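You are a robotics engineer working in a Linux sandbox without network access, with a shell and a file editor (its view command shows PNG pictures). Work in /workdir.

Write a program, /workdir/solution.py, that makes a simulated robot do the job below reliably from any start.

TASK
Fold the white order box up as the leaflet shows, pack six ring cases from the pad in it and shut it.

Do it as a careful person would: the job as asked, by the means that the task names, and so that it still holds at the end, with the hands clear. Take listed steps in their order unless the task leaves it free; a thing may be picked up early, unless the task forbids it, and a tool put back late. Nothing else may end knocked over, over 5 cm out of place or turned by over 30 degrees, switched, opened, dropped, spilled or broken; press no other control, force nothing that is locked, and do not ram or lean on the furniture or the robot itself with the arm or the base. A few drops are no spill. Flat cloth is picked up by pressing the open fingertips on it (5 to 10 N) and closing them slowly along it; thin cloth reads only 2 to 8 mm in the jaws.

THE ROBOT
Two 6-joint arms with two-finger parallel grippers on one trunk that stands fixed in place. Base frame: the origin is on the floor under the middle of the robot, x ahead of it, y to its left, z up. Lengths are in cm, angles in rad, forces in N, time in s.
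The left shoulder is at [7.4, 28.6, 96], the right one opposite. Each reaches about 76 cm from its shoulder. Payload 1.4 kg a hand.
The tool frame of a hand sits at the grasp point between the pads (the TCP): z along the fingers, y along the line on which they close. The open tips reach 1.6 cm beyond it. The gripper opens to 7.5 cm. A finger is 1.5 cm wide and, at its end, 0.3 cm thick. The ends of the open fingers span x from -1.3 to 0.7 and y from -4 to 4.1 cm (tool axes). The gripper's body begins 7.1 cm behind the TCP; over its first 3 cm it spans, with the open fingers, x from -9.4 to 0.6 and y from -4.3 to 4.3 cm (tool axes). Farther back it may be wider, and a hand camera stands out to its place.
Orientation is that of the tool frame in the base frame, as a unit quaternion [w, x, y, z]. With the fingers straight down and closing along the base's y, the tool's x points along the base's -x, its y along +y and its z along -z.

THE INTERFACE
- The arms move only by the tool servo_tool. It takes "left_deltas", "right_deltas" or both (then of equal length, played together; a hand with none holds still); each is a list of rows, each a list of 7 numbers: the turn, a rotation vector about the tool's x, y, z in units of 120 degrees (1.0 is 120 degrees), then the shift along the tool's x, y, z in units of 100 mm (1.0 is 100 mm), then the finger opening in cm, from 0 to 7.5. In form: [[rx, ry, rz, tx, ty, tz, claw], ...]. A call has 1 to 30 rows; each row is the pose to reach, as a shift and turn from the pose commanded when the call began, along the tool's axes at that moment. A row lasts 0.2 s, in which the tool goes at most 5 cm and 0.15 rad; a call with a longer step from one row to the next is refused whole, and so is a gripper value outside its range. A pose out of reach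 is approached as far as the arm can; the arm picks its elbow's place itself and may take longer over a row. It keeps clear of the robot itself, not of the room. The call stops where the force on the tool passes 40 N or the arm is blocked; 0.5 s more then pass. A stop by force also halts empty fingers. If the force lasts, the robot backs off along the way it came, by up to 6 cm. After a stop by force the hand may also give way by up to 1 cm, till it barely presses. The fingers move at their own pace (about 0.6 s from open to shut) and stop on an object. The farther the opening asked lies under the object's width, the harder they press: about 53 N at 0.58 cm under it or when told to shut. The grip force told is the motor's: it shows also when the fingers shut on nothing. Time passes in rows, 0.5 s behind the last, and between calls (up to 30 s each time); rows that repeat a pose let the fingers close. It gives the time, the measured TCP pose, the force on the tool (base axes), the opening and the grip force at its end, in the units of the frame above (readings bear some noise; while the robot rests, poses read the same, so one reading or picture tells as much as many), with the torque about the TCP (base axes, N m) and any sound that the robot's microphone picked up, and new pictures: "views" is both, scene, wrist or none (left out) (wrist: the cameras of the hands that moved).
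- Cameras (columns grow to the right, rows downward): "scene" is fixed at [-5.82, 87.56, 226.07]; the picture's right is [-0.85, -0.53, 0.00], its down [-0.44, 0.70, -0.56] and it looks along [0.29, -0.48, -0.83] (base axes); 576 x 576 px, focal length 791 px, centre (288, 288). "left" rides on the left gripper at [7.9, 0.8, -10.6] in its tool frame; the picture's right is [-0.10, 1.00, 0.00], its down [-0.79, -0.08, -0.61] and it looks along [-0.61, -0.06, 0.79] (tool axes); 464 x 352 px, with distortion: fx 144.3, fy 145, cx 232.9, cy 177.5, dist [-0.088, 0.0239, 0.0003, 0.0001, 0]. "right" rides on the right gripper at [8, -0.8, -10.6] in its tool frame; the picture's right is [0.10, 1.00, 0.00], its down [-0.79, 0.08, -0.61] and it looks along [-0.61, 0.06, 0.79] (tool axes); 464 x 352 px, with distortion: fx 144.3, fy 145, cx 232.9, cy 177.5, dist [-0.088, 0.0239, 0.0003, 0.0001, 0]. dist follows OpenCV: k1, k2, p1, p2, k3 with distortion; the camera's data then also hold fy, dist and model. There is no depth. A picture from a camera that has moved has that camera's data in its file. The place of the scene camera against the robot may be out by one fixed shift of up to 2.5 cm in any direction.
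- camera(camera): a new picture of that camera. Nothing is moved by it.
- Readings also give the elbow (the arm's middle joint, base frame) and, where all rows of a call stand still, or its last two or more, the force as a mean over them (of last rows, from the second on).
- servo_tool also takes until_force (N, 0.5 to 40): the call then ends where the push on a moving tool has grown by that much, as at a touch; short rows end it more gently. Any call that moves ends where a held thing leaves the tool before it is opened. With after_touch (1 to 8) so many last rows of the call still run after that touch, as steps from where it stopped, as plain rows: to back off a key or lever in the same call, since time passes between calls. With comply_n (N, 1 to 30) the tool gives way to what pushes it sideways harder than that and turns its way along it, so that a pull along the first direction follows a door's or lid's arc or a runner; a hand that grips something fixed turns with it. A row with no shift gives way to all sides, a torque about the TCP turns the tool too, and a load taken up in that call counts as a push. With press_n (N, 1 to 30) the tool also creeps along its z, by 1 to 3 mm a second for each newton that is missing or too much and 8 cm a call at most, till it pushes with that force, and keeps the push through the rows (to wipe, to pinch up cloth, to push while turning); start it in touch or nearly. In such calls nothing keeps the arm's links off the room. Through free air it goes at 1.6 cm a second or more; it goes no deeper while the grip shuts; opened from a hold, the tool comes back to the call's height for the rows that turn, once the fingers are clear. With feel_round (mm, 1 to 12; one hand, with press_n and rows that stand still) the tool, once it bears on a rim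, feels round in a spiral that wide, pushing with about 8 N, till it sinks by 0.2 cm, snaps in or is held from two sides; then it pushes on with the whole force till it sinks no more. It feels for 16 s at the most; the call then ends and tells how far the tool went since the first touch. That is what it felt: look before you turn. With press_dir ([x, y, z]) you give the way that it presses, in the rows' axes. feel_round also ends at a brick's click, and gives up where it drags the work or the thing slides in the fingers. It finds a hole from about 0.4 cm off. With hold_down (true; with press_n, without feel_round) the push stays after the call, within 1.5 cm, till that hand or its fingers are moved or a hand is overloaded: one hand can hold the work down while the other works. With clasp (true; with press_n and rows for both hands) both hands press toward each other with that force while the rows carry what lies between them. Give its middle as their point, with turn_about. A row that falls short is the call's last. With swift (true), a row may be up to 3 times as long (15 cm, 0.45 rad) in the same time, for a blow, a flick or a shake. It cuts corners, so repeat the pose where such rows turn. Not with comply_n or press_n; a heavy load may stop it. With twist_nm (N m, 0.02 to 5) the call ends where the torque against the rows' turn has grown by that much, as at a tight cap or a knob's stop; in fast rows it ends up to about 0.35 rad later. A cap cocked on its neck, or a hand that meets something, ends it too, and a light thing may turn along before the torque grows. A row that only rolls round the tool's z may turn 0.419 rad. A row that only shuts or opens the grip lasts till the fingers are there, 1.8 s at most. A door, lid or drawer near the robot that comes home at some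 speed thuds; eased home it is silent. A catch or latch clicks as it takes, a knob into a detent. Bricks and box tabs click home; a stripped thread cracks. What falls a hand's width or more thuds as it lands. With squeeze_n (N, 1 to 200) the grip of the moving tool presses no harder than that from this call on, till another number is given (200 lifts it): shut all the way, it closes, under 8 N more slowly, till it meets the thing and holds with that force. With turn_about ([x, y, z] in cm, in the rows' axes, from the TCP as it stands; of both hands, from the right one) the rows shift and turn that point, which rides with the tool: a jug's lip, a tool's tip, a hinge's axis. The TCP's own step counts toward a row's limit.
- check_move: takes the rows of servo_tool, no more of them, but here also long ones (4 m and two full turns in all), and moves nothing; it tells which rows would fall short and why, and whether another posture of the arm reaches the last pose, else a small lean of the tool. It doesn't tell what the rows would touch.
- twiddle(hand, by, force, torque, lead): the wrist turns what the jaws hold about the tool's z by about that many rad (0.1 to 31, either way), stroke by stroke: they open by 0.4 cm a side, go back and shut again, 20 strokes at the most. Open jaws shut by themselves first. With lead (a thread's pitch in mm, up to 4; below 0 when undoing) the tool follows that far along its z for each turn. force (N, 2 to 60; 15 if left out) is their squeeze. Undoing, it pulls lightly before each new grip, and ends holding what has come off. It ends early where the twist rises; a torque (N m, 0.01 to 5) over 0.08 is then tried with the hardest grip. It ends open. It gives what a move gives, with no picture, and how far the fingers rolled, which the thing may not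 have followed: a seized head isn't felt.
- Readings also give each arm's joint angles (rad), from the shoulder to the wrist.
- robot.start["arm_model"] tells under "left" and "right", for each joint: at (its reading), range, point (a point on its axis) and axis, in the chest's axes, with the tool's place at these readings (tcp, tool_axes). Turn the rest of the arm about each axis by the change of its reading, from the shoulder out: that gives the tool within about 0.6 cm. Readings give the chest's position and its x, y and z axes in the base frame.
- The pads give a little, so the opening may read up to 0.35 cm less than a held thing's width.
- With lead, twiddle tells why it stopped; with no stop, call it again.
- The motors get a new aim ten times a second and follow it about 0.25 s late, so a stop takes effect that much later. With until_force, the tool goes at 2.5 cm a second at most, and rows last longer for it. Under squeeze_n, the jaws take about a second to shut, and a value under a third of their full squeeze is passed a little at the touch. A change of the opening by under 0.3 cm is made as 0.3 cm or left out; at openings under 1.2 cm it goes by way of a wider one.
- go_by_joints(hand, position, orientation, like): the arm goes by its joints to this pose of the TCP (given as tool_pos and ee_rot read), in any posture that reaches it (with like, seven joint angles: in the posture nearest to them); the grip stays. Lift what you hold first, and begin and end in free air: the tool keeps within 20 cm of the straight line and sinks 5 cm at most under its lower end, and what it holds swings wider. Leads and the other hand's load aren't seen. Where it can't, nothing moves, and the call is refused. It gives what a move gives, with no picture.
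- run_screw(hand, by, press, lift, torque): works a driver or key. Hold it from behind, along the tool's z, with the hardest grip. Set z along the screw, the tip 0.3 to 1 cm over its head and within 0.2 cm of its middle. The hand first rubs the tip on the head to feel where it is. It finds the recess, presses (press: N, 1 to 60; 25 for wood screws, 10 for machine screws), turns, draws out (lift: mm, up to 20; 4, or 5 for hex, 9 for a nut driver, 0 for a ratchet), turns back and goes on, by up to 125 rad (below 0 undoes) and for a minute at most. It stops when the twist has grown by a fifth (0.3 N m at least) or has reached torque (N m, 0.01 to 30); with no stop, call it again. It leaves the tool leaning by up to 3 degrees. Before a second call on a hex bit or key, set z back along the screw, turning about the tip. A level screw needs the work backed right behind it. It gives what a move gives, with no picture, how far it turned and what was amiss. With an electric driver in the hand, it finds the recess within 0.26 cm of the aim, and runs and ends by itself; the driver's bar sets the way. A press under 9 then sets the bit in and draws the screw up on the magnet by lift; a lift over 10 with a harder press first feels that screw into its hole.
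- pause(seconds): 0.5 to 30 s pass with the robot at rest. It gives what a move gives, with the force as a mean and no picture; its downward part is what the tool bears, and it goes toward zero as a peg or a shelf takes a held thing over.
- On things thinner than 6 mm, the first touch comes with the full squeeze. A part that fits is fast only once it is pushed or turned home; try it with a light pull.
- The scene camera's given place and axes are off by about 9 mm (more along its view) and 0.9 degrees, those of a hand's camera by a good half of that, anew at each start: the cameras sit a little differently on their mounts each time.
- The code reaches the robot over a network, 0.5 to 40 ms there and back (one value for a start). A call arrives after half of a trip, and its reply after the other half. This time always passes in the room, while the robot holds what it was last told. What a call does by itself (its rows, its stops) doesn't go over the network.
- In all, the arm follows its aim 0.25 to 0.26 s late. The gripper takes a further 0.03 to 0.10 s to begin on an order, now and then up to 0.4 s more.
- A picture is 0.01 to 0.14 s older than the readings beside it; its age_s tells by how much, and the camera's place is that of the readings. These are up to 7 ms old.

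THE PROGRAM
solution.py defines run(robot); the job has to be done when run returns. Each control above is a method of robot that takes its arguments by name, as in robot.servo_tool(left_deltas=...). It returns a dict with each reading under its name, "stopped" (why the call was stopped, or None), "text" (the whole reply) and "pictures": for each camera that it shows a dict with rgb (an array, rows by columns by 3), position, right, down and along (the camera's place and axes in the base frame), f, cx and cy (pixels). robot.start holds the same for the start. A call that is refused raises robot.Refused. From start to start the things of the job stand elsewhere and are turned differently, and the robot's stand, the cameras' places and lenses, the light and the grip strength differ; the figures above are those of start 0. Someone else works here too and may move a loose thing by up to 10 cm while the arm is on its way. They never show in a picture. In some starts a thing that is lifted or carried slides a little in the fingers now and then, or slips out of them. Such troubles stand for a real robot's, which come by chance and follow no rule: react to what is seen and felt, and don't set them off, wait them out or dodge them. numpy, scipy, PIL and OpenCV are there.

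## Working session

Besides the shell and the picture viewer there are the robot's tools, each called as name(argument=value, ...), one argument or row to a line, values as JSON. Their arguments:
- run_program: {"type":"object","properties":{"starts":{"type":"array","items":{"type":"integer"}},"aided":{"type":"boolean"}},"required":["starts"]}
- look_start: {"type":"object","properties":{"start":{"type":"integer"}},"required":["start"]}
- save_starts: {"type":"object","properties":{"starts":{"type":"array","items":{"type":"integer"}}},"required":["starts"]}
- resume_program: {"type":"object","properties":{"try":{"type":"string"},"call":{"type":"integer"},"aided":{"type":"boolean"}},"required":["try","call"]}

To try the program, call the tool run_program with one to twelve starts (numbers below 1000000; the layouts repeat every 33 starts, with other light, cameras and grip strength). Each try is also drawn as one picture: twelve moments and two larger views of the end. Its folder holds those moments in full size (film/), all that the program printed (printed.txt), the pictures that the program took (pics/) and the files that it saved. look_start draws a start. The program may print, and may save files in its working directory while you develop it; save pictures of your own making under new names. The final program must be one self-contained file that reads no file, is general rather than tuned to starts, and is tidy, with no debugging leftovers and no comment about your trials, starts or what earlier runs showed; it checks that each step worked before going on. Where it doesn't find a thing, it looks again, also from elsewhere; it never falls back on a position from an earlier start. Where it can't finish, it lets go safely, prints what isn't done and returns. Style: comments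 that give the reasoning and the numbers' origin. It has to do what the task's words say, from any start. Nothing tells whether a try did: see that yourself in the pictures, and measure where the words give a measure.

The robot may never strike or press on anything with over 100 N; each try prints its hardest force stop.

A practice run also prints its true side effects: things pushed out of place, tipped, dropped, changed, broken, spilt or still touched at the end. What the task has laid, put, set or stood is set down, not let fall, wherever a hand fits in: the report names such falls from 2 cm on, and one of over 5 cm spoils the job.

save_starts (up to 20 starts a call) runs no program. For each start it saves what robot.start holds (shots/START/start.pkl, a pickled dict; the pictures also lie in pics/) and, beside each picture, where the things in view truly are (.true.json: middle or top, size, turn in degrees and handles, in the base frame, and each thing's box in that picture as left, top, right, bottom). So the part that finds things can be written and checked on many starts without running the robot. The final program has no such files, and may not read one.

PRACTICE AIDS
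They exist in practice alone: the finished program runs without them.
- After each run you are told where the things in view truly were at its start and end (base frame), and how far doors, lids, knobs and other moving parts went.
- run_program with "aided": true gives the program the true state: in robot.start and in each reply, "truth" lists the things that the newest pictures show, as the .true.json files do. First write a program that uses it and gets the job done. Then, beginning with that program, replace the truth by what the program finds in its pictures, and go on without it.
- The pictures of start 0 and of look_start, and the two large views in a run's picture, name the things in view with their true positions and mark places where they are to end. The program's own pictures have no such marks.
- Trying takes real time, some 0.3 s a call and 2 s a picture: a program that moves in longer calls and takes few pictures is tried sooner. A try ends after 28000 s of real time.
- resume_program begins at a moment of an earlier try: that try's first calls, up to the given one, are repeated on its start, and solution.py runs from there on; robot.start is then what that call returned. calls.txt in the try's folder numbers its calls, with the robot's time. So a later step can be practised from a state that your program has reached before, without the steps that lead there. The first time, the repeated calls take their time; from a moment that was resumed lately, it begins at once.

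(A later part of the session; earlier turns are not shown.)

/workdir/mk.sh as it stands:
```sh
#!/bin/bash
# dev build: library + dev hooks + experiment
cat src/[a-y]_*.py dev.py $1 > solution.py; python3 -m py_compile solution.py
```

```bash
cd /workdir && ./mk.sh exp40.py && wc -l solution.py && cp -r src src_110 && ls runs | tail -5 && cat exp40.py
```

```text
2317 solution.py
105_start159
106_start151
107_start159
108_start151
109_start159


def run(robot):
    DEV['limit'] = 2000
    try: main(Spy(robot))
    except SystemError as e: print(e)
```

run_program(
  starts=[169,172,174,177,178,181,183,185,188,191,193,189],
  aided=true,
)

```text
start 169: the program ran to its end; ended at 1169 s after 795 calls; force stops 0; side effects: none; picture: runs/110_start169/film.png
truly, at the start (base frame, cm): white order box middle [47.7, 14.3, 75.1], turned 18.0 degrees; ring case middle [50.1, -10.9, 76.9], turned -40.0 degrees; white order box inside top [47.7, 14.5, 75.3], turned 18.0 degrees; ring case middle [44.9, -17.6, 76.9], turned -32.0 degrees; ring case middle [51.3, -22.5, 76.9], turned -36.0 degrees; ring case middle [56.5, -15.8, 76.9], turned -33.0 degrees; ring case middle [46.1, -29.2, 76.9], turned -41.0 degrees; ring case middle [39.8, -24.4, 76.9], turned -34.0 degrees; white order box left side middle [35.7, 10.5, 75.1], turned to -0.0 degrees (shut 90.0, open 0.0); white order box left front ear middle [39.0, 0.3, 75.1], turned to -0.0 degrees (shut 90.0, open 0.0); pad middle [48.1, -20.1, 75.3], turned -37.0 degrees; white order box left back ear middle [32.5, 20.6, 75.1], turned to 0.0 degrees (shut 90.0, open 0.0); pink mould half middle [42.5, -40.0, 75.8], turned -84.0 degrees; white order box front wall middle [51.0, 4.2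, 75.1], turned to -0.0 degrees (shut 90.0, open 0.0); white order box left lid wing middle [30.3, 30.9, 75.1], turned to 0.0 degrees (shut 90.0, open 0.0); white order box wall top middle [51.8, 1.6, 75.1], turned to 0.0 degrees (shut 90.0, open 0.0)
truly, at the end (base frame, cm): white order box middle [40.8, 4.2, 75.1], turned 0.0 degrees; ring case middle [46.7, 7.4, 76.6], turned -90.0 degrees; white order box inside top [40.8, 4.4, 75.3], turned 0.0 degrees; ring case middle [41.1, 7.5, 76.6], turned -90.0 degrees; ring case middle [35.3, 7.7, 76.6], turned -90.0 degrees; ring case middle [46.1, 1.3, 76.6], turned -90.0 degrees; ring case middle [40.9, 1.1, 76.6], turned -90.0 degrees; ring case middle [35.2, 1.0, 76.6], turned -91.0 degrees; pink mould half middle [42.5, -40.0, 75.8], turned -84.0 degrees; yellow mould half middle [55.5, -40.0, 75.8], turned -95.0 degrees; white order box left back ear middle [33.3, 12.0, 77.6], turned to 89.5 degrees (shut 90.0, open 0.0); mould clamp middle [50.5, -55.0, 78.8], turned -90.0 degrees; pad middle [48.1, -20.1, 75.3], turned -37.0 degrees; white order box back wall middle [40.7, 12.4, 77.6], turned to 88.3 degrees (shut 90.0, open 0.0); white order box right back ear middle [48.2, 12.0, 77.6], turned to 90.8 degrees (shut 90.0, open 0.0); locating pin middle [38.0, -68.5, 76.6], turned -90.0 degrees
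truly, parts that move: white order box left side turns from 90 (shut) to 0 (open) degrees: -0 at the start, -0 to 144.6 on the way, 89.6 at the end; white order box left front ear turns from 90 (shut) to 0 (open) degrees: -0 at the start, -18.3 to 159.8 on the way, 89.6 at the end; white order box left back ear turns from 90 (shut) to 0 (open) degrees: 0 at the start, -18.6 to 171.8 on the way, 89.5 at the end; white order box front wall turns from 90 (shut) to 0 (open) degrees: -0 at the start, -0.8 to 90.6 on the way, 89.6 at the end; white order box left lid wing turns from 90 (shut) to 0 (open) degrees: 0 at the start, 0 to 156.8 on the way, 89.6 at the end; white order box wall top turns from 90 (shut) to 0 (open) degrees: 0 at the start, -0.4 to 79.4 on the way, 77.4 at the end; white order box lid flap turns from 90 (shut) to 0 (open) degrees: 0 at the start, 0 to 128.5 on the way, 85.8 at the end; white order box lid turns from 90 (shut) to 0 (open) degrees: -0 at the start, -0.8 to 94.1 on the way, 94.1 at the end

start 172: the program ran to its end; ended at 1277 s after 847 calls; force stops 1, the hardest at 40 N; side effects: none; picture: runs/110_start172/film.png
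truly, at the start (base frame, cm): white order box middle [41.9, 16.0, 75.1], turned -8.0 degrees; ring case middle [40.6, -24.7, 76.9], turned 99.0 degrees; white order box inside top [41.9, 16.2, 75.3], turned -8.0 degrees; ring case middle [48.9, -23.0, 76.9], turned 107.0 degrees; ring case middle [57.2, -21.2, 76.9], turned 105.0 degrees; ring case middle [55.5, -13.4, 76.9], turned 98.0 degrees; ring case middle [38.9, -16.9, 76.9], turned 106.0 degrees; ring case middle [47.2, -15.1, 76.9], turned 103.0 degrees; white order box left front ear middle [27.9, 7.2, 75.1], turned to -0.0 degrees (shut 90.0, open 0.0); white order box left side middle [29.4, 17.8, 75.1], turned to 0.0 degrees (shut 90.0, open 0.0); pad middle [48.1, -19.0, 75.3], turned 102.0 degrees; white order box front wall middle [40.4, 5.5, 75.1], turned to -0.0 degrees (shut 90.0, open 0.0); white order box wall top middle [40.0, 2.7, 75.1], turned to 0.0 degrees (shut 90.0, open 0.0); white order box inner wall middle [39.6, 0.0, 75.1], turned to 0.0 degrees (shut 90.0, open 0.0); pink mould half middle [42.5, -45.0, 75.8], turned -84.0 degrees; white order box left back ear middle [30.9, 28.3, 75.1], turned to 0.0 degrees (shut 90.0, open 0.0)
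truly, at the end (base frame, cm): white order box middle [41.0, 3.9, 75.1], turned -1.0 degrees; ring case middle [46.2, 6.9, 76.6], turned 89.0 degrees; white order box inside top [41.0, 4.0, 75.3], turned -1.0 degrees; ring case middle [40.7, 7.0, 76.6], turned 89.0 degrees; ring case middle [35.3, 7.1, 76.6], turned 90.0 degrees; ring case middle [46.2, 0.5, 76.6], turned 88.0 degrees; ring case middle [40.7, 0.6, 76.6], turned 88.0 degrees; ring case middle [35.4, 0.8, 76.6], turned 89.0 degrees; pink mould half middle [42.5, -45.0, 75.8], turned -84.0 degrees; white order box left back ear middle [33.7, 11.9, 77.6], turned to 89.4 degrees (shut 90.0, open 0.0); yellow mould half middle [55.5, -45.0, 75.8], turned -95.0 degrees; white order box back wall middle [41.2, 12.1, 77.6], turned to 87.7 degrees (shut 90.0, open 0.0); pad middle [48.1, -19.0, 75.3], turned 102.0 degrees; mould clamp middle [50.5, -60.0, 78.8], turned -90.0 degrees; perforated flask middle [55.5, 62.0, 82.5], turned -90.0 degrees; white order box right back ear middle [48.6, 11.5, 77.6], turned to 89.9 degrees (shut 90.0, open 0.0)
truly, parts that move: white order box left front ear turns from 90 (shut) to 0 (open) degrees: -0 at the start, -19.7 to 159.8 on the way, 89.6 at the end; white order box left side turns from 90 (shut) to 0 (open) degrees: 0 at the start, 0 to 145.2 on the way, 89.6 at the end; white order box front wall turns from 90 (shut) to 0 (open) degrees: -0 at the start, -0.6 to 90.6 on the way, 89.6 at the end; white order box wall top turns from 90 (shut) to 0 (open) degrees: 0 at the start, -0.5 to 80.3 on the way, 77.8 at the end; white order box inner wall turns from 90 (shut) to 0 (open) degrees: 0 at the start, 0 to 130.2 on the way, 101.2 at the end; white order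 box left back ear turns from 90 (shut) to 0 (open) degrees: 0 at the start, -19.9 to 172 on the way, 89.4 at the end; white order box left lid wing turns from 90 (shut) to 0 (open) degrees: 0 at the start, 0 to 161.1 on the way, 90.8 at the end; white order box lid turns from 90 (shut) to 0 (open) degrees: -0 at the start, -1.1 to 94.6 on the way, 94.6 at the end

start 174: the program ran to its end; ended at 1386 s after 1003 calls; force stops 0; side effects: none; picture: runs/110_start174/film.png
truly, at the start (base frame, cm): white order box middle [41.2, 10.5, 75.1], turned -13.0 degrees; ring case middle [42.5, -24.9, 76.9], turned 179.0 degrees; white order box inside top [41.2, 10.7, 75.3], turned -13.0 degrees; ring case middle [41.6, -33.4, 76.9], turned 171.0 degrees; ring case middle [43.3, -16.5, 76.9], turned 177.0 degrees; ring case middle [35.3, -15.7, 76.9], turned 170.0 degrees; ring case middle [34.5, -24.2, 76.9], turned 175.0 degrees; ring case middle [33.7, -32.6, 76.9], turned 178.0 degrees; white order box left front ear middle [26.5, 2.9, 75.1], turned to -0.0 degrees (shut 90.0, open 0.0); pad middle [38.5, -24.6, 75.3], turned 174.0 degrees; white order box wall top middle [38.2, -2.6, 75.1], turned to 0.0 degrees (shut 90.0, open 0.0); white order box inner wall middle [37.5, -5.2, 75.1], turned to 0.0 degrees (shut 90.0, open 0.0); white order box front wall middle [38.8, 0.1, 75.1], turned to -0.0 degrees (shut 90.0, open 0.0); white order box left side middle [28.9, 13.4, 75.1], turned to 0.0 degrees (shut 90.0, open 0.0); pink mould half middle [37.5, -45.0, 75.8], turned -84.0 degrees; white order box right front ear middle [51.0, -2.8, 75.1], turned to -0.0 degrees (shut 90.0, open 0.0)
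truly, at the end (base frame, cm): white order box middle [40.9, 4.7, 75.1], turned -1.0 degrees; ring case middle [45.8, 7.5, 76.6], turned 178.0 degrees; white order box inside top [40.9, 4.8, 75.3], turned -1.0 degrees; ring case middle [40.3, 7.9, 76.6], turned 179.0 degrees; ring case middle [35.1, 7.8, 76.6], turned 179.0 degrees; ring case middle [46.0, 1.1, 76.6], turned 179.0 degrees; ring case middle [40.5, 1.4, 76.6], turned 179.0 degrees; ring case middle [35.2, 1.4, 76.6], turned 178.0 degrees; pink mould half middle [37.5, -45.0, 75.8], turned -84.0 degrees; pad middle [38.5, -24.6, 75.3], turned 174.0 degrees; yellow mould half middle [50.5, -45.0, 75.8], turned -95.0 degrees; white order box left back ear middle [33.6, 12.7, 77.6], turned to 89.4 degrees (shut 90.0, open 0.0); perforated flask middle [50.5, 62.0, 82.5], turned -90.0 degrees; mould clamp middle [45.5, -60.0, 78.8], turned -90.0 degrees; white order box back wall middle [41.1, 12.9, 77.6], turned to 87.6 degrees (shut 90.0, open 0.0); white order box right back ear middle [48.5, 12.3, 77.6], turned to 89.7 degrees (shut 90.0, open 0.0)
truly, parts that move: white order box left front ear turns from 90 (shut) to 0 (open) degrees: -0 at the start, -13.5 to 154.8 on the way, 89.6 at the end; white order box wall top turns from 90 (shut) to 0 (open) degrees: 0 at the start, -0.4 to 81.9 on the way, 79.9 at the end; white order box inner wall turns from 90 (shut) to 0 (open) degrees: 0 at the start, 0 to 122.9 on the way, 99.1 at the end; white order box front wall turns from 90 (shut) to 0 (open) degrees: -0 at the start, -0.9 to 90.7 on the way, 89.5 at the end; white order box left side turns from 90 (shut) to 0 (open) degrees: 0 at the start, 0 to 142.7 on the way, 89.8 at the end; white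 order box right front ear turns from 90 (shut) to 0 (open) degrees: -0 at the start, -9.8 to 172 on the way, 89.6 at the end; white order box left lid wing turns from 90 (shut) to 0 (open) degrees: 0 at the start, 0 to 158.9 on the way, 90.2 at the end; white order box left back ear turns from 90 (shut) to 0 (open) degrees: 0 at the start, -13.7 to 172 on the way, 89.4 at the end

start 177: the program ran to its end; ended at 1242 s after 876 calls; force stops 2, the hardest at 40 N; side effects: none; picture: runs/110_start177/film.png
truly, at the start (base frame, cm): white order box middle [51.4, 8.5, 75.1], turned 10.0 degrees; ring case middle [43.8, -23.7, 76.9], turned -122.0 degrees; white order box inside top [51.4, 8.7, 75.3], turned 10.0 degrees; ring case middle [58.9, -31.5, 76.9], turned -114.0 degrees; ring case middle [55.1, -20.5, 76.9], turned -113.0 degrees; ring case middle [62.6, -24.4, 76.9], turned -121.0 degrees; ring case middle [51.4, -27.6, 76.9], turned -117.0 degrees; ring case middle [47.5, -16.6, 76.9], turned -115.0 degrees; white order box left side middle [39.0, 6.2, 75.1], turned to 0.0 degrees (shut 90.0, open 0.0); white order box left front ear middle [40.9, -4.3, 75.1], turned to -0.0 degrees (shut 90.0, open 0.0); white order box left back ear middle [37.1, 16.6, 75.1], turned to 0.0 degrees (shut 90.0, open 0.0); pink mould half middle [42.5, -45.0, 75.8], turned -84.0 degrees; white order box left lid wing middle [36.2, 27.1, 75.1], turned to 0.0 degrees (shut 90.0, open 0.0); white order box front wall middle [53.3, -2.0, 75.1], turned to -0.0 degrees (shut 90.0, open 0.0); white order box back wall middle [49.5, 19.0, 75.1], turned to -0.0 degrees (shut 90.0, open 0.0); pad middle [53.2, -24.1, 75.3], turned -118.0 degrees
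truly, at the end (base frame, cm): white order box middle [40.7, 4.8, 75.1], turned 0.0 degrees; ring case middle [46.3, 7.8, 76.6], turned 179.0 degrees; white order box inside top [40.7, 5.0, 75.3], turned 0.0 degrees; ring case middle [40.7, 7.7, 76.6], turned -91.0 degrees; ring case middle [35.2, 7.9, 76.6], turned -90.0 degrees; ring case middle [46.0, 1.4, 76.6], turned -91.0 degrees; ring case middle [40.4, 1.6, 76.6], turned -90.0 degrees; ring case middle [35.3, 1.4, 76.6], turned -90.0 degrees; pink mould half middle [42.5, -45.0, 75.8], turned -84.0 degrees; white order box left back ear middle [33.3, 12.7, 77.6], turned to 89.5 degrees (shut 90.0, open 0.0); yellow mould half middle [55.5, -45.0, 75.8], turned -95.0 degrees; white order box back wall middle [40.7, 13.1, 77.6], turned to 88.4 degrees (shut 90.0, open 0.0); pad middle [53.2, -24.1, 75.3], turned -118.0 degrees; mould clamp middle [50.5, -60.0, 78.8], turned -90.0 degrees; perforated flask middle [55.5, 62.0, 82.5], turned -90.0 degrees; white order box right back ear middle [48.1, 12.6, 77.6], turned to 90.8 degrees (shut 90.0, open 0.0)
truly, parts that move: white order box left side turns from 90 (shut) to 0 (open) degrees: 0 at the start, 0 to 144.1 on the way, 89.6 at the end; white order box left front ear turns from 90 (shut) to 0 (open) degrees: -0 at the start, -17.1 to 167.4 on the way, 89.6 at the end; white order box left back ear turns from 90 (shut) to 0 (open) degrees: 0 at the start, -17.3 to 172 on the way, 89.5 at the end; white order box left lid wing turns from 90 (shut) to 0 (open) degrees: 0 at the start, 0 to 157.4 on the way, 88.5 at the end; white order box front wall turns from 90 (shut) to 0 (open) degrees: -0 at the start, -0.3 to 90.5 on the way, 89.4 at the end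; white order box back wall turns from 90 (shut) to 0 (open) degrees: -0 at the start, -0.8 to 90.7 on the way, 88.4 at the end; white order box lid flap turns from 90 (shut) to 0 (open) degrees: 0 at the start, 0 to 128.9 on the way, 85.9 at the end; white order box lid turns from 90 (shut) to 0 (open) degrees: -0 at the start, -0.7 to 94 on the way, 94 at the end

start 178: the program ran to its end; ended at 1211 s after 869 calls; force stops 2, the hardest at 40 N; side effects: none; picture: runs/110_start178/film.png
truly, at the start (base frame, cm): white order box middle [49.3, 8.0, 75.1], turned 1.0 degrees; ring case middle [46.1, -35.4, 76.9], turned 171.0 degrees; white order box inside top [49.3, 8.2, 75.3], turned 1.0 degrees; ring case middle [55.8, -28.9, 76.9], turned 172.0 degrees; ring case middle [49.9, -18.8, 76.9], turned 163.0 degrees; ring case middle [48.0, -27.1, 76.9], turned 168.0 degrees; ring case middle [57.7, -20.6, 76.9], turned 170.0 degrees; ring case middle [53.9, -37.2, 76.9], turned 164.0 degrees; white order box left front ear middle [36.9, -3.0, 75.1], turned to -0.0 degrees (shut 90.0, open 0.0); white order box left side middle [36.7, 7.8, 75.1], turned to 0.0 degrees (shut 90.0, open 0.0); white order box left back ear middle [36.5, 18.4, 75.1], turned to 0.0 degrees (shut 90.0, open 0.0); pink mould half middle [42.5, -50.0, 75.8], turned -84.0 degrees; white order box front wall middle [49.5, -2.6, 75.1], turned to -0.0 degrees (shut 90.0, open 0.0); white order box wall top middle [49.6, -5.4, 75.1], turned to 0.0 degrees (shut 90.0, open 0.0); white order box inner wall middle [49.6, -8.1, 75.1], turned to 0.0 degrees (shut 90.0, open 0.0); white order box back wall middle [49.1, 18.6, 75.1], turned to -0.0 degrees (shut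 90.0, open 0.0)
truly, at the end (base frame, cm): white order box middle [40.5, 4.2, 75.1], turned -2.0 degrees; ring case middle [45.9, 7.1, 76.6], turned 178.0 degrees; white order box inside top [40.6, 4.3, 75.3], turned -2.0 degrees; ring case middle [40.5, 7.3, 76.6], turned 178.0 degrees; ring case middle [35.2, 7.5, 76.6], turned 178.0 degrees; ring case middle [45.8, 0.8, 76.6], turned 178.0 degrees; ring case middle [40.2, 1.2, 76.6], turned 178.0 degrees; ring case middle [34.8, 1.4, 76.6], turned 178.0 degrees; pink mould half middle [42.5, -50.0, 75.8], turned -84.0 degrees; pad middle [51.9, -28.0, 75.3], turned 167.0 degrees; perforated flask middle [55.5, 57.0, 82.5], turned -90.0 degrees; white order box left back ear middle [33.4, 12.3, 77.6], turned to 89.9 degrees (shut 90.0, open 0.0); yellow mould half middle [55.5, -50.0, 75.8], turned -95.0 degrees; white order box back wall middle [40.9, 12.4, 77.6], turned to 87.6 degrees (shut 90.0, open 0.0); white order box right back ear middle [48.3, 11.7, 77.6], turned to 89.8 degrees (shut 90.0, open 0.0); mould clamp middle [50.5, -65.0, 78.8], turned -90.0 degrees
truly, parts that move: white order box left front ear turns from 90 (shut) to 0 (open) degrees: -0 at the start, -13 to 167 on the way, 89.6 at the end; white order box left side turns from 90 (shut) to 0 (open) degrees: 0 at the start, 0 to 142.4 on the way, 89.6 at the end; white order box left back ear turns from 90 (shut) to 0 (open) degrees: 0 at the start, -13.2 to 172 on the way, 89.9 at the end; white order box front wall turns from 90 (shut) to 0 (open) degrees: -0 at the start, -1.3 to 90.7 on the way, 89.5 at the end; white order box wall top turns from 90 (shut) to 0 (open) degrees: 0 at the start, -0.5 to 81.3 on the way, 79.3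 at the end; white order box inner wall turns from 90 (shut) to 0 (open) degrees: 0 at the start, 0 to 125.9 on the way, 99.7 at the end; white order box back wall turns from 90 (shut) to 0 (open) degrees: -0 at the start, -0.9 to 90.7 on the way, 87.6 at the end; white order box left lid wing turns from 90 (shut) to 0 (open) degrees: 0 at the start, 0 to 159 on the way, 90.1 at the end

start 181: the program ran to its end; ended at 1278 s after 901 calls; force stops 2, the hardest at 40 N; side effects: none; picture: runs/110_start181/film.png
truly, at the start (base frame, cm): white order box middle [43.8, 14.2, 75.1], turned -15.0 degrees; ring case middle [40.3, -20.0, 76.9], turned 14.0 degrees; white order box inside top [43.9, 14.3, 75.3], turned -15.0 degrees; ring case middle [41.6, -28.4, 76.9], turned 12.0 degrees; ring case middle [49.5, -27.1, 76.9], turned 5.0 degrees; ring case middle [46.9, -10.4, 76.9], turned 13.0 degrees; ring case middle [48.2, -18.8, 76.9], turned 10.0 degrees; ring case middle [39.0, -11.6, 76.9], turned 6.0 degrees; white order box left front ear middle [28.8, 7.1, 75.1], turned to -0.0 degrees (shut 90.0, open 0.0); pad middle [44.3, -19.4, 75.3], turned 9.0 degrees; white order box inner wall middle [39.6, -1.4, 75.1], turned to -0.0 degrees (shut 90.0, open 0.0); white order box wall top middle [40.3, 1.2, 75.1], turned to -0.0 degrees (shut 90.0, open 0.0); white order box front wall middle [41.0, 3.9, 75.1], turned to -0.0 degrees (shut 90.0, open 0.0); white order box left side middle [31.6, 17.5, 75.1], turned to 0.0 degrees (shut 90.0, open 0.0); pink mould half middle [42.5, -40.0, 75.8], turned -84.0 degrees; white order box left back ear middle [34.4, 27.7, 75.1], turned to 0.0 degrees (shut 90.0, open 0.0)
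truly, at the end (base frame, cm): white order box middle [41.0, 4.0, 75.1], turned -2.0 degrees; ring case middle [46.5, 7.1, 76.6], turned -3.0 degrees; white order box inside top [41.0, 4.2, 75.3], turned -2.0 degrees; ring case middle [41.0, 7.5, 76.6], turned -1.0 degrees; ring case middle [35.5, 7.7, 76.6], turned -3.0 degrees; ring case middle [46.3, 0.8, 76.6], turned -3.0 degrees; ring case middle [41.0, 0.9, 76.6], turned -2.0 degrees; ring case middle [35.6, 1.2, 76.6], turned -2.0 degrees; pink mould half middle [42.5, -40.0, 75.8], turned -84.0 degrees; pad middle [44.4, -19.5, 75.3], turned 8.0 degrees; yellow mould half middle [55.5, -40.0, 75.8], turned -95.0 degrees; mould clamp middle [50.5, -55.0, 78.8], turned -90.0 degrees; white order box left back ear middle [33.9, 12.1, 77.6], turned to 89.5 degrees (shut 90.0, open 0.0); white order box back wall middle [41.3, 12.3, 77.6], turned to 87.6 degrees (shut 90.0, open 0.0); locating pin middle [38.0, -68.5, 76.6], turned -90.0 degrees; white order box right back ear middle [48.7, 11.6, 77.6], turned to 89.4 degrees (shut 90.0, open 0.0)
truly, parts that move: white order box left front ear turns from 90 (shut) to 0 (open) degrees: -0 at the start, -16.4 to 163.9 on the way, 89.6 at the end; white order box inner wall turns from 90 (shut) to 0 (open) degrees: -0 at the start, -0.2 to 130.2 on the way, 99 at the end; white order box wall top turns from 90 (shut) to 0 (open) degrees: -0 at the start, -0.4 to 81.6 on the way, 80 at the end; white order box front wall turns from 90 (shut) to 0 (open) degrees: -0 at the start, -1.3 to 90.6 on the way, 89.5 at the end; white order box left side turns from 90 (shut) to 0 (open) degrees: 0 at the start, 0 to 143.7 on the way, 89.6 at the end; white order box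 left back ear turns from 90 (shut) to 0 (open) degrees: 0 at the start, -16.7 to 172 on the way, 89.5 at the end; white order box left lid wing turns from 90 (shut) to 0 (open) degrees: 0 at the start, 0 to 157.2 on the way, 89.2 at the end; white order box lid turns from 90 (shut) to 0 (open) degrees: 0 at the start, -1 to 94.6 on the way, 94.6 at the end

start 183: the program ran to its end; ended at 1114 s after 782 calls; force stops 1, the hardest at 42 N; side effects: none; picture: runs/110_start183/film.png
truly, at the start (base frame, cm): white order box middle [46.9, 17.0, 75.1], turned 26.0 degrees; ring case middle [41.1, -25.9, 76.9], turned 135.0 degrees; white order box inside top [46.8, 17.1, 75.3], turned 26.0 degrees; ring case middle [47.5, -20.3, 76.9], turned 132.0 degrees; ring case middle [52.7, -26.4, 76.9], turned 136.0 degrees; ring case middle [59.2, -20.8, 76.9], turned 134.0 degrees; ring case middle [53.9, -14.8, 76.9], turned 127.0 degrees; ring case middle [46.3, -31.9, 76.9], turned 128.0 degrees; white order box left side middle [35.6, 11.4, 75.1], turned to 0.0 degrees (shut 90.0, open 0.0); white order box left front ear middle [40.3, 1.8, 75.1], turned to -0.0 degrees (shut 90.0, open 0.0); white order box left back ear middle [30.9, 20.9, 75.1], turned to 0.0 degrees (shut 90.0, open 0.0); pad middle [50.1, -23.3, 75.3], turned 131.0 degrees; pink mould half middle [42.5, -45.0, 75.8], turned -84.0 degrees; white order box front wall middle [51.6, 7.5, 75.1], turned to -0.0 degrees (shut 90.0, open 0.0); white order box left lid wing middle [27.1, 30.7, 75.1], turned to 0.0 degrees (shut 90.0, open 0.0); white order box back wall middle [42.1, 26.5, 75.1], turned to -0.0 degrees (shut 90.0, open 0.0)
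truly, at the end (base frame, cm): white order box middle [40.8, 4.3, 75.1], turned 0.0 degrees; ring case middle [46.3, 7.2, 76.6], turned 89.0 degrees; white order box inside top [40.8, 4.5, 75.3], turned 0.0 degrees; ring case middle [40.7, 7.2, 76.6], turned 90.0 degrees; ring case middle [35.0, 7.5, 76.6], turned 90.0 degrees; ring case middle [46.4, 0.9, 76.6], turned 90.0 degrees; ring case middle [40.7, 1.1, 76.6], turned 91.0 degrees; ring case middle [35.4, 1.0, 76.6], turned 92.0 degrees; pink mould half middle [42.5, -45.0, 75.8], turned -84.0 degrees; white order box left back ear middle [33.4, 12.2, 77.6], turned to 89.5 degrees (shut 90.0, open 0.0); pad middle [50.1, -23.3, 75.3], turned 131.0 degrees; yellow mould half middle [55.5, -45.0, 75.8], turned -95.0 degrees; white order box back wall middle [40.8, 12.6, 77.6], turned to 88.1 degrees (shut 90.0, open 0.0); mould clamp middle [50.5, -60.0, 78.8], turned -90.0 degrees; perforated flask middle [55.5, 62.0, 82.5], turned -90.0 degrees; white order box right back ear middle [48.3, 12.1, 77.6], turned to 90.7 degrees (shut 90.0, open 0.0)
truly, parts that move: white order box left side turns from 90 (shut) to 0 (open) degrees: 0 at the start, 0 to 147.6 on the way, 89.6 at the end; white order box left front ear turns from 90 (shut) to 0 (open) degrees: -0 at the start, -26.5 to 164 on the way, 89.6 at the end; white order box left back ear turns from 90 (shut) to 0 (open) degrees: 0 at the start, -26.8 to 172 on the way, 89.5 at the end; white order box front wall turns from 90 (shut) to 0 (open) degrees: -0 at the start, -0.9 to 90.5 on the way, 89.5 at the end; white order box left lid wing turns from 90 (shut) to 0 (open) degrees: 0 at the start, 0 to 160.6 on the way, 88.7 at the end; white order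 box back wall turns from 90 (shut) to 0 (open) degrees: -0 at the start, -1.5 to 90.8 on the way, 88.1 at the end; white order box lid flap turns from 90 (shut) to 0 (open) degrees: 0 at the start, 0 to 128.4 on the way, 85.7 at the end; white order box lid turns from 90 (shut) to 0 (open) degrees: -0 at the start, -0.8 to 94.1 on the way, 94.1 at the end

start 185: the program ran to its end; ended at 1003 s after 709 calls; force stops 1, the hardest at 40 N; side effects: none; picture: runs/110_start185/film.png
truly, at the start (base frame, cm): white order box middle [44.5, 17.7, 75.1], turned -12.0 degrees; ring case middle [54.9, -4.8, 76.9], turned 47.0 degrees; white order box inside top [44.6, 17.9, 75.3], turned -12.0 degrees; ring case middle [66.5, -17.2, 76.9], turned 39.0 degrees; ring case middle [54.9, -16.4, 76.9], turned 48.0 degrees; ring case middle [49.1, -10.2, 76.9], turned 40.0 degrees; ring case middle [60.7, -11.0, 76.9], turned 44.0 degrees; ring case middle [60.7, -22.7, 76.9], turned 46.0 degrees; white order box left front ear middle [30.0, 9.8, 75.1], turned to -0.0 degrees (shut 90.0, open 0.0); white order box left side middle [32.2, 20.3, 75.1], turned to 0.0 degrees (shut 90.0, open 0.0); white order box front wall middle [42.4, 7.3, 75.1], turned to -0.0 degrees (shut 90.0, open 0.0); white order box wall top middle [41.8, 4.6, 75.1], turned to 0.0 degrees (shut 90.0, open 0.0); white order box inner wall middle [41.3, 1.9, 75.1], turned to 0.0 degrees (shut 90.0, open 0.0); white order box left back ear middle [34.3, 30.6, 75.1], turned to 0.0 degrees (shut 90.0, open 0.0); white order box back wall middle [46.7, 28.1, 75.1], turned to -0.0 degrees (shut 90.0, open 0.0); white order box right front ear middle [54.7, 4.7, 75.1],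 turned to -0.0 degrees (shut 90.0, open 0.0)
truly, at the end (base frame, cm): white order box middle [40.6, 9.4, 75.1], turned -12.0 degrees; ring case middle [46.4, 9.9, 76.6], turned 78.0 degrees; white order box inside top [40.7, 9.5, 75.3], turned -12.0 degrees; ring case middle [41.0, 11.6, 76.6], turned 79.0 degrees; ring case middle [35.6, 12.8, 76.6], turned 79.0 degrees; ring case middle [45.3, 5.0, 76.6], turned 77.0 degrees; ring case middle [40.1, 6.1, 76.6], turned 77.0 degrees; pink mould half middle [42.5, -40.0, 75.8], turned -84.0 degrees; white order box left back ear middle [35.0, 18.5, 77.6], turned to 89.7 degrees (shut 90.0, open 0.0); white order box back wall middle [42.3, 17.5, 77.6], turned to 87.6 degrees (shut 90.0, open 0.0); yellow mould half middle [55.5, -40.0, 75.8], turned -95.0 degrees; mould clamp middle [50.5, -55.0, 78.8], turned -90.0 degrees; white order box left lid wing middle [31.2, 11.8, 77.9], turned to 90.3 degrees (shut 90.0, open 0.0); white order box left side middle [30.7, 11.4, 77.6], turned to 89.6 degrees (shut 90.0, open 0.0); white order box lid middle [40.8, 10.0, 79.8], turned to 94.3 degrees (shut 90.0, open 0.0); white order box right back ear middle [49.5, 15.5, 77.6], turned to 90.3 degrees (shut 90.0, open 0.0)
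truly, parts that move: white order box left front ear turns from 90 (shut) to 0 (open) degrees: -0 at the start, -26.9 to 164.8 on the way, 89.6 at the end; white order box left side turns from 90 (shut) to 0 (open) degrees: 0 at the start, 0 to 147.9 on the way, 89.6 at the end; white order box front wall turns from 90 (shut) to 0 (open) degrees: -0 at the start, -1.2 to 90.6 on the way, 89.6 at the end; white order box wall top turns from 90 (shut) to 0 (open) degrees: 0 at the start, -0.6 to 80.3 on the way, 78.1 at the end; white order box inner wall turns from 90 (shut) to 0 (open) degrees: 0 at the start, -0.1 to 132.9 on the way, 100.9 at the end; white order box left back ear turns from 90 (shut) to 0 (open) degrees: 0 at the start, -27.2 to 172 on the way, 89.7 at the end; white order box back wall turns from 90 (shut) to 0 (open) degrees: -0 at the start, -0.6 to 90.8 on the way, 87.6 at the end; white order box right front ear turns from 90 (shut) to 0 (open) degrees: -0 at the start, -21.5 to 160.7 on the way, 89.6 at the end

start 188: the program ran to its end; ended at 2001 s after 1337 calls; force stops 2, the hardest at 40 N; side effects: none; picture: runs/110_start188/film.png
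truly, at the start (base frame, cm): white order box middle [42.6, 5.2, 75.1], turned 20.0 degrees; ring case middle [45.8, -19.2, 76.9], turned -169.0 degrees; white order box inside top [42.6, 5.3, 75.3], turned 20.0 degrees; ring case middle [53.5, -17.1, 76.9], turned -162.0 degrees; ring case middle [58.1, -33.4, 76.9], turned -168.0 degrees; ring case middle [50.4, -35.6, 76.9], turned -161.0 degrees; ring case middle [48.1, -27.4, 76.9], turned -164.0 degrees; ring case middle [55.8, -25.2, 76.9], turned -160.0 degrees; white order box left side middle [30.8, 0.8, 75.1], turned to 0.0 degrees (shut 90.0, open 0.0); white order box left back ear middle [27.1, 10.7, 75.1], turned to 0.0 degrees (shut 90.0, open 0.0); white order box left front ear middle [34.6, -9.3, 75.1], turned to -0.0 degrees (shut 90.0, open 0.0); white order box back wall middle [38.9, 15.1, 75.1], turned to -0.0 degrees (shut 90.0, open 0.0); white order box left lid wing middle [24.4, 20.8, 75.1], turned to 0.0 degrees (shut 90.0, open 0.0); pink mould half middle [37.5, -50.0, 75.8], turned -84.0 degrees; white order box front wall middle [46.3, -4.8, 75.1], turned to -0.0 degrees (shut 90.0, open 0.0); white order box wall top middle [47.3, -7.4, 75.1], turned to 0.0 degrees (shut 90.0, open 0.0)
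truly, at the end (base frame, cm): white order box middle [35.9, -0.4, 75.1], turned -17.0 degrees; ring case middle [41.8, 0.8, 76.6], turned 162.0 degrees; white order box inside top [35.9, -0.3, 75.3], turned -17.0 degrees; ring case middle [36.6, 2.5, 76.6], turned 163.0 degrees; ring case middle [31.2, 4.1, 76.6], turned 162.0 degrees; ring case middle [39.9, -5.1, 76.6], turned 163.0 degrees; ring case middle [34.6, -3.4, 76.6], turned 163.0 degrees; ring case middle [29.5, -1.8, 76.6], turned 164.0 degrees; white order box front wall middle [33.5, -8.2, 77.6], turned to 89.5 degrees (shut 90.0, open 0.0); white order box inner wall middle [33.7, -7.6, 77.8], turned to 100.6 degrees (shut 90.0, open 0.0); white order box wall top middle [33.6, -7.9, 80.1], turned to 78.4 degrees (shut 90.0, open 0.0); white order box left side middle [26.1, 2.6, 77.6], turned to 88.6 degrees (shut 90.0, open 0.0); white order box right side middle [45.6, -3.4, 77.6], turned to 88.5 degrees (shut 90.0, open 0.0); white order box left back ear middle [31.0, 9.0, 77.7], turned to 96.0 degrees (shut 90.0, open 0.0); white order box right back ear middle [45.2, 4.6, 77.7], turned to 96.6 degrees (shut 90.0, open 0.0); white order box back wall middle [38.8, 9.0, 76.9], turned to 46.8 degrees (shut 90.0, open 0.0)
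truly, parts that move: white order box left side turns from 90 (shut) to 0 (open) degrees: 0 at the start, 0 to 143.4 on the way, 88.6 at the end; white order box left back ear turns from 90 (shut) to 0 (open) degrees: 0 at the start, -16.1 to 172 on the way, 96 at the end; white order box left front ear turns from 90 (shut) to 0 (open) degrees: -0 at the start, -15.8 to 170.3 on the way, 89.6 at the end; white order box back wall turns from 90 (shut) to 0 (open) degrees: -0 at the start, -0.5 to 91.4 on the way, 46.8 at the end; white order box left lid wing turns from 90 (shut) to 0 (open) degrees: 0 at the start, 0 to 157.7 on the way, 89.6 at the end; white order box front wall turns from 90 (shut) to 0 (open) degrees: -0 at the start, -0.9 to 90.6 on the way, 89.5 at the end; white order box wall top turns from 90 (shut) to 0 (open) degrees: 0 at the start, -0.3 to 80.9 on the way, 78.4 at the end; white order box lid flap turns from 90 (shut) to 0 (open) degrees: 0 at the start, 0 to 128.6 on the way, 72.7 at the end
Setback in shutting the lid: the lid does not stay shut.
Setback in shutting the lid: the lid does not stay shut.
dev time limit

start 191: the program ran to its end; ended at 2001 s after 1247 calls; force stops 2, the hardest at 40 N; side effects: order box lid is still touched; picture: runs/110_start191/film.png
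truly, at the start (base frame, cm): white order box middle [45.1, 12.9, 75.1], turned -13.0 degrees; ring case middle [57.4, -10.8, 76.9], turned 104.0 degrees; white order box inside top [45.1, 13.0, 75.3], turned -13.0 degrees; ring case middle [59.9, -18.5, 76.9], turned 111.0 degrees; ring case middle [49.3, -13.5, 76.9], turned 109.0 degrees; ring case middle [43.7, -23.7, 76.9], turned 105.0 degrees; ring case middle [41.2, -16.1, 76.9], turned 112.0 degrees; ring case middle [51.8, -21.1, 76.9], turned 113.0 degrees; white order box left front ear middle [30.4, 5.1, 75.1], turned to -0.0 degrees (shut 90.0, open 0.0); white order box left side middle [32.8, 15.6, 75.1], turned to 0.0 degrees (shut 90.0, open 0.0); white order box front wall middle [42.7, 2.5, 75.1], turned to -0.0 degrees (shut 90.0, open 0.0); white order box wall top middle [42.1, -0.2, 75.1], turned to 0.0 degrees (shut 90.0, open 0.0); white order box inner wall middle [41.5, -2.9, 75.1], turned to 0.0 degrees (shut 90.0, open 0.0); white order box left back ear middle [35.1, 25.9, 75.1], turned to 0.0 degrees (shut 90.0, open 0.0); pink mould half middle [37.5, -40.0, 75.8], turned -84.0 degrees; mould clamp middle [45.5, -55.0, 78.8], turned -90.0 degrees
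truly, at the end (base frame, cm): white order box middle [37.6, 13.7, 75.1], turned -6.0 degrees; ring case middle [43.5, 16.0, 76.6], turned 83.0 degrees; white order box inside top [37.6, 13.9, 75.3], turned -6.0 degrees; ring case middle [38.0, 16.6, 76.6], turned 83.0 degrees; ring case middle [32.3, 17.4, 76.6], turned 83.0 degrees; ring case middle [42.4, 8.3, 76.6], turned 85.0 degrees; ring case middle [37.0, 8.5, 76.6], turned 84.0 degrees; ring case middle [31.4, 9.2, 76.6], turned 84.0 degrees; white order box lid flap middle [36.7, 5.2, 80.1], turned to 43.5 degrees (shut 90.0, open 0.0); white order box wall top middle [36.7, 5.9, 80.1], turned to 77.8 degrees (shut 90.0, open 0.0); white order box lid middle [37.7, 14.3, 80.7], turned to 86.6 degrees (shut 90.0, open 0.0); white order box inner wall middle [36.8, 6.3, 77.8], turned to 101.2 degrees (shut 90.0, open 0.0); white order box front wall middle [36.7, 5.6, 77.6], turned to 89.6 degrees (shut 90.0, open 0.0); white order box left lid wing middle [28.0, 14.9, 78.8], turned to 89.2 degrees (shut 90.0, open 0.0); white order box left side middle [27.5, 14.8, 77.6], turned to 89.0 degrees (shut 90.0, open 0.0); white order box back wall middle [38.5, 21.9, 77.6], turned to 88.6 degrees (shut 90.0, open 0.0)
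truly, parts that move: white order box left front ear turns from 90 (shut) to 0 (open) degrees: -0 at the start, -19.8 to 157.8 on the way, 89.6 at the end; white order box left side turns from 90 (shut) to 0 (open) degrees: 0 at the start, 0 to 145.2 on the way, 89 at the end; white order box front wall turns from 90 (shut) to 0 (open) degrees: -0 at the start, -0.6 to 90.6 on the way, 89.6 at the end; white order box wall top turns from 90 (shut) to 0 (open) degrees: 0 at the start, -0.4 to 80.8 on the way, 77.8 at the end; white order box inner wall turns from 90 (shut) to 0 (open) degrees: 0 at the start, -0.1 to 129.6 on the way, 101.2 at the end; white order box left back ear turns from 90 (shut) to 0 (open) degrees: 0 at the start, -20.1 to 172 on the way, 89.4 at the end; white order box left lid wing turns from 90 (shut) to 0 (open) degrees: 0 at the start, 0 to 157.6 on the way, 89.2 at the end; white order box lid turns from 90 (shut) to 0 (open) degrees: -0 at the start, -0.8 to 87.5 on the way, 86.6 at the end
Setback in shutting the lid: the lid does not stay shut.
dev time limit

start 193: the program ran to its end; ended at 2002 s after 1232 calls; force stops 1, the hardest at 40 N; side effects: none; picture: runs/110_start193/film.png
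truly, at the start (base frame, cm): white order box middle [47.5, 6.0, 75.1], turned 22.0 degrees; ring case middle [54.3, -20.4, 76.9], turned 90.0 degrees; white order box inside top [47.5, 6.1, 75.3], turned 22.0 degrees; ring case middle [62.8, -20.5, 76.9], turned 85.0 degrees; ring case middle [54.2, -28.4, 76.9], turned 94.0 degrees; ring case middle [45.7, -28.2, 76.9], turned 86.0 degrees; ring case middle [62.7, -28.5, 76.9], turned 92.0 degrees; ring case middle [45.8, -20.2, 76.9], turned 93.0 degrees; white order box left back ear middle [31.9, 11.0, 75.1], turned to 0.0 degrees (shut 90.0, open 0.0); white order box left side middle [35.9, 1.2, 75.1], turned to 0.0 degrees (shut 90.0, open 0.0); white order box left lid wing middle [28.8, 21.0, 75.1], turned to 0.0 degrees (shut 90.0, open 0.0); white order box left front ear middle [40.0, -8.8, 75.1], turned to -0.0 degrees (shut 90.0, open 0.0); white order box back wall middle [43.5, 15.8, 75.1], turned to -0.0 degrees (shut 90.0, open 0.0); pink mould half middle [42.5, -40.0, 75.8], turned -84.0 degrees; white order box lid middle [39.7, 25.1, 75.1], turned to -0.0 degrees (shut 90.0, open 0.0); white order box front wall middle [51.6, -3.8, 75.1], turned to -0.0 degrees (shut 90.0, open 0.0)
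truly, at the end (base frame, cm): white order box middle [39.1, 14.5, 75.1], turned -8.0 degrees; ring case middle [45.3, 16.8, 76.6], turned 81.0 degrees; white order box inside top [39.1, 14.7, 75.3], turned -8.0 degrees; ring case middle [39.5, 17.8, 76.6], turned 82.0 degrees; ring case middle [33.9, 18.5, 76.6], turned 83.0 degrees; ring case middle [44.0, 9.4, 76.6], turned 82.0 degrees; ring case middle [38.5, 9.8, 76.6], turned 83.0 degrees; ring case middle [32.9, 10.6, 76.6], turned 82.0 degrees; white order box wall top middle [38.0, 6.7, 80.1], turned to 77.5 degrees (shut 90.0, open 0.0); white order box front wall middle [37.9, 6.4, 77.6], turned to 89.6 degrees (shut 90.0, open 0.0); white order box inner wall middle [38.0, 7.1, 77.8], turned to 101.4 degrees (shut 90.0, open 0.0); white order box right side middle [49.2, 13.0, 77.6], turned to 89.1 degrees (shut 90.0, open 0.0); white order box lid flap middle [40.1, 21.4, 95.3], turned to 34.8 degrees (shut 90.0, open 0.0); white order box left lid wing middle [30.6, 23.8, 86.3], turned to 88.3 degrees (shut 90.0, open 0.0); white order box left side middle [29.0, 15.9, 77.6], turned to 89.1 degrees (shut 90.0, open 0.0); white order box right lid wing middle [49.8, 21.0, 86.3], turned to 90.2 degrees (shut 90.0, open 0.0)
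truly, parts that move: white order box left back ear turns from 90 (shut) to 0 (open) degrees: 0 at the start, -18.1 to 172 on the way, 88.4 at the end; white order box left side turns from 90 (shut) to 0 (open) degrees: 0 at the start, 0 to 144.3 on the way, 89.1 at the end; white order box left lid wing turns from 90 (shut) to 0 (open) degrees: 0 at the start, 0 to 156.9 on the way, 88.3 at the end; white order box left front ear turns from 90 (shut) to 0 (open) degrees: -0 at the start, -17.8 to 158.1 on the way, 89.6 at the end; white order box back wall turns from 90 (shut) to 0 (open) degrees: -0 at the start, -0.8 to 90.7 on the way, 51 at the end; white order box lid turns from 90 (shut) to 0 (open) degrees: -0 at the start, -1.1 to 87.5 on the way, 51.5 at the end; white order box front wall turns from 90 (shut) to 0 (open) degrees: -0 at the start, -0.6 to 90.7 on the way, 89.6 at the end; white order box lid flap turns from 90 (shut) to 0 (open) degrees: -0 at the start, -0 to 128.3 on the way, 34.8 at the end
Setback in shutting the lid: the lid does not stay shut.
dev time limit

start 189: the program ran to its end; ended at 1056 s after 744 calls; force stops 0; side effects: none; picture: runs/110_start189/film.png
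truly, at the start (base frame, cm): white order box middle [32.6, 19.7, 75.1], turned 18.0 degrees; ring case middle [51.3, -23.0, 76.9], turned -172.0 degrees; white order box inside top [32.5, 19.9, 75.3], turned 18.0 degrees; ring case middle [40.2, -7.8, 76.9], turned -173.0 degrees; ring case middle [43.5, -24.5, 76.9], turned -165.0 degrees; ring case middle [41.9, -16.2, 76.9], turned -168.0 degrees; ring case middle [48.1, -6.3, 76.9], turned -166.0 degrees; ring case middle [49.7, -14.6, 76.9], turned -164.0 degrees; white order box front wall middle [35.9, 9.6, 75.1], turned to -0.0 degrees (shut 90.0, open 0.0); white order box wall top middle [36.7, 7.0, 75.1], turned to 0.0 degrees (shut 90.0, open 0.0); white order box inner wall middle [37.6, 4.4, 75.1], turned to 0.0 degrees (shut 90.0, open 0.0); white order box left front ear middle [23.9, 5.6, 75.1], turned to -0.0 degrees (shut 90.0, open 0.0); white order box left side middle [20.6, 15.8, 75.1], turned to 0.0 degrees (shut 90.0, open 0.0); pink mould half middle [32.5, -35.0, 75.8], turned -84.0 degrees; white order box right front ear middle [47.9, 13.4, 75.1], turned to -0.0 degrees (shut 90.0, open 0.0); locating pin middle [28.0, -63.5, 76.6], turned -90.0 degrees
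truly, at the end (base frame, cm): white order box middle [38.7, 11.2, 75.1], turned -6.0 degrees; ring case middle [44.6, 12.6, 76.6], turned -96.0 degrees; white order box inside top [38.7, 11.3, 75.3], turned -6.0 degrees; ring case middle [38.9, 13.3, 76.6], turned -96.0 degrees; ring case middle [33.4, 13.6, 76.6], turned -96.0 degrees; ring case middle [44.2, 7.3, 76.6], turned -95.0 degrees; ring case middle [38.6, 8.2, 76.6], turned -97.0 degrees; ring case middle [33.0, 8.8, 76.6], turned -96.0 degrees; pink mould half middle [32.5, -35.0, 75.8], turned -84.0 degrees; mould clamp middle [40.5, -50.0, 78.8], turned -90.0 degrees; yellow mould half middle [45.5, -35.0, 75.8], turned -95.0 degrees; white order box left back ear middle [32.1, 19.7, 77.6], turned to 90.3 degrees (shut 90.0, open 0.0); white order box back wall middle [39.5, 19.3, 77.6], turned to 88.7 degrees (shut 90.0, open 0.0); locating pin middle [28.0, -63.5, 76.6], turned -90.0 degrees; spacer middle [32.2, -64.5, 76.7], turned -90.0 degrees; thumb nut middle [36.7, -64.5, 77.0], turned -90.0 degrees
truly, parts that move: white order box front wall turns from 90 (shut) to 0 (open) degrees: -0 at the start, -0.8 to 90.9 on the way, 89.4 at the end; white order box wall top turns from 90 (shut) to 0 (open) degrees: 0 at the start, -0.5 to 85.2 on the way, 83.8 at the end; white order box inner wall turns from 90 (shut) to 0 (open) degrees: 0 at the start, 0 to 122.6 on the way, 95.3 at the end; white order box left front ear turns from 90 (shut) to 0 (open) degrees: -0 at the start, -17.6 to 172 on the way, 89.6 at the end; white order box left side turns from 90 (shut) to 0 (open) degrees: 0 at the start, 0 to 144.2 on the way, 89.6 at the end; white order box right front ear turns from 90 (shut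) to 0 (open) degrees: -0 at the start, -27.6 to 149.9 on the way, 89.6 at the end; white order box lid turns from 90 (shut) to 0 (open) degrees: -0 at the start, -0.5 to 93.8 on the way, 93.7 at the end; white order box right lid wing turns from 90 (shut) to 0 (open) degrees: 0 at the start, 0 to 143.4 on the way, 90.7 at the end
```

```bash
cd /workdir && cat lg.sh && for s in 188 191 193; do echo == $s; grep -n -E "SETBACK|Setback|felt|tuck|PAD MOVED|shut" runs/110_start$s/printed.txt | cut -c1-200 | head -40; done
```

```text
#!/bin/bash
# lg.sh run start from to
grep -v resync runs/$1_start$2/log.txt | sed 's/^ *//; s/the force on the tool passed.*/FORCE/; s/; the commanded.*//; s/stopped in //; s/ (left hand)/L/; s/ (right hand)/R/; s/the held thing left the tool/SLID/; s/the arm was blocked.*/BLOCKED/; s/ !wt=90([0-9]*)//' | sed -n "$3,$4p" | cut -c1-${5:-130}
== 188
1:Setback in shutting the lid: the lid does not stay shut.
2:Setback in shutting the lid: the lid does not stay shut.
== 191
1:Setback in shutting the lid: the lid does not stay shut.
== 193
1:Setback in shutting the lid: the lid does not stay shut.
```

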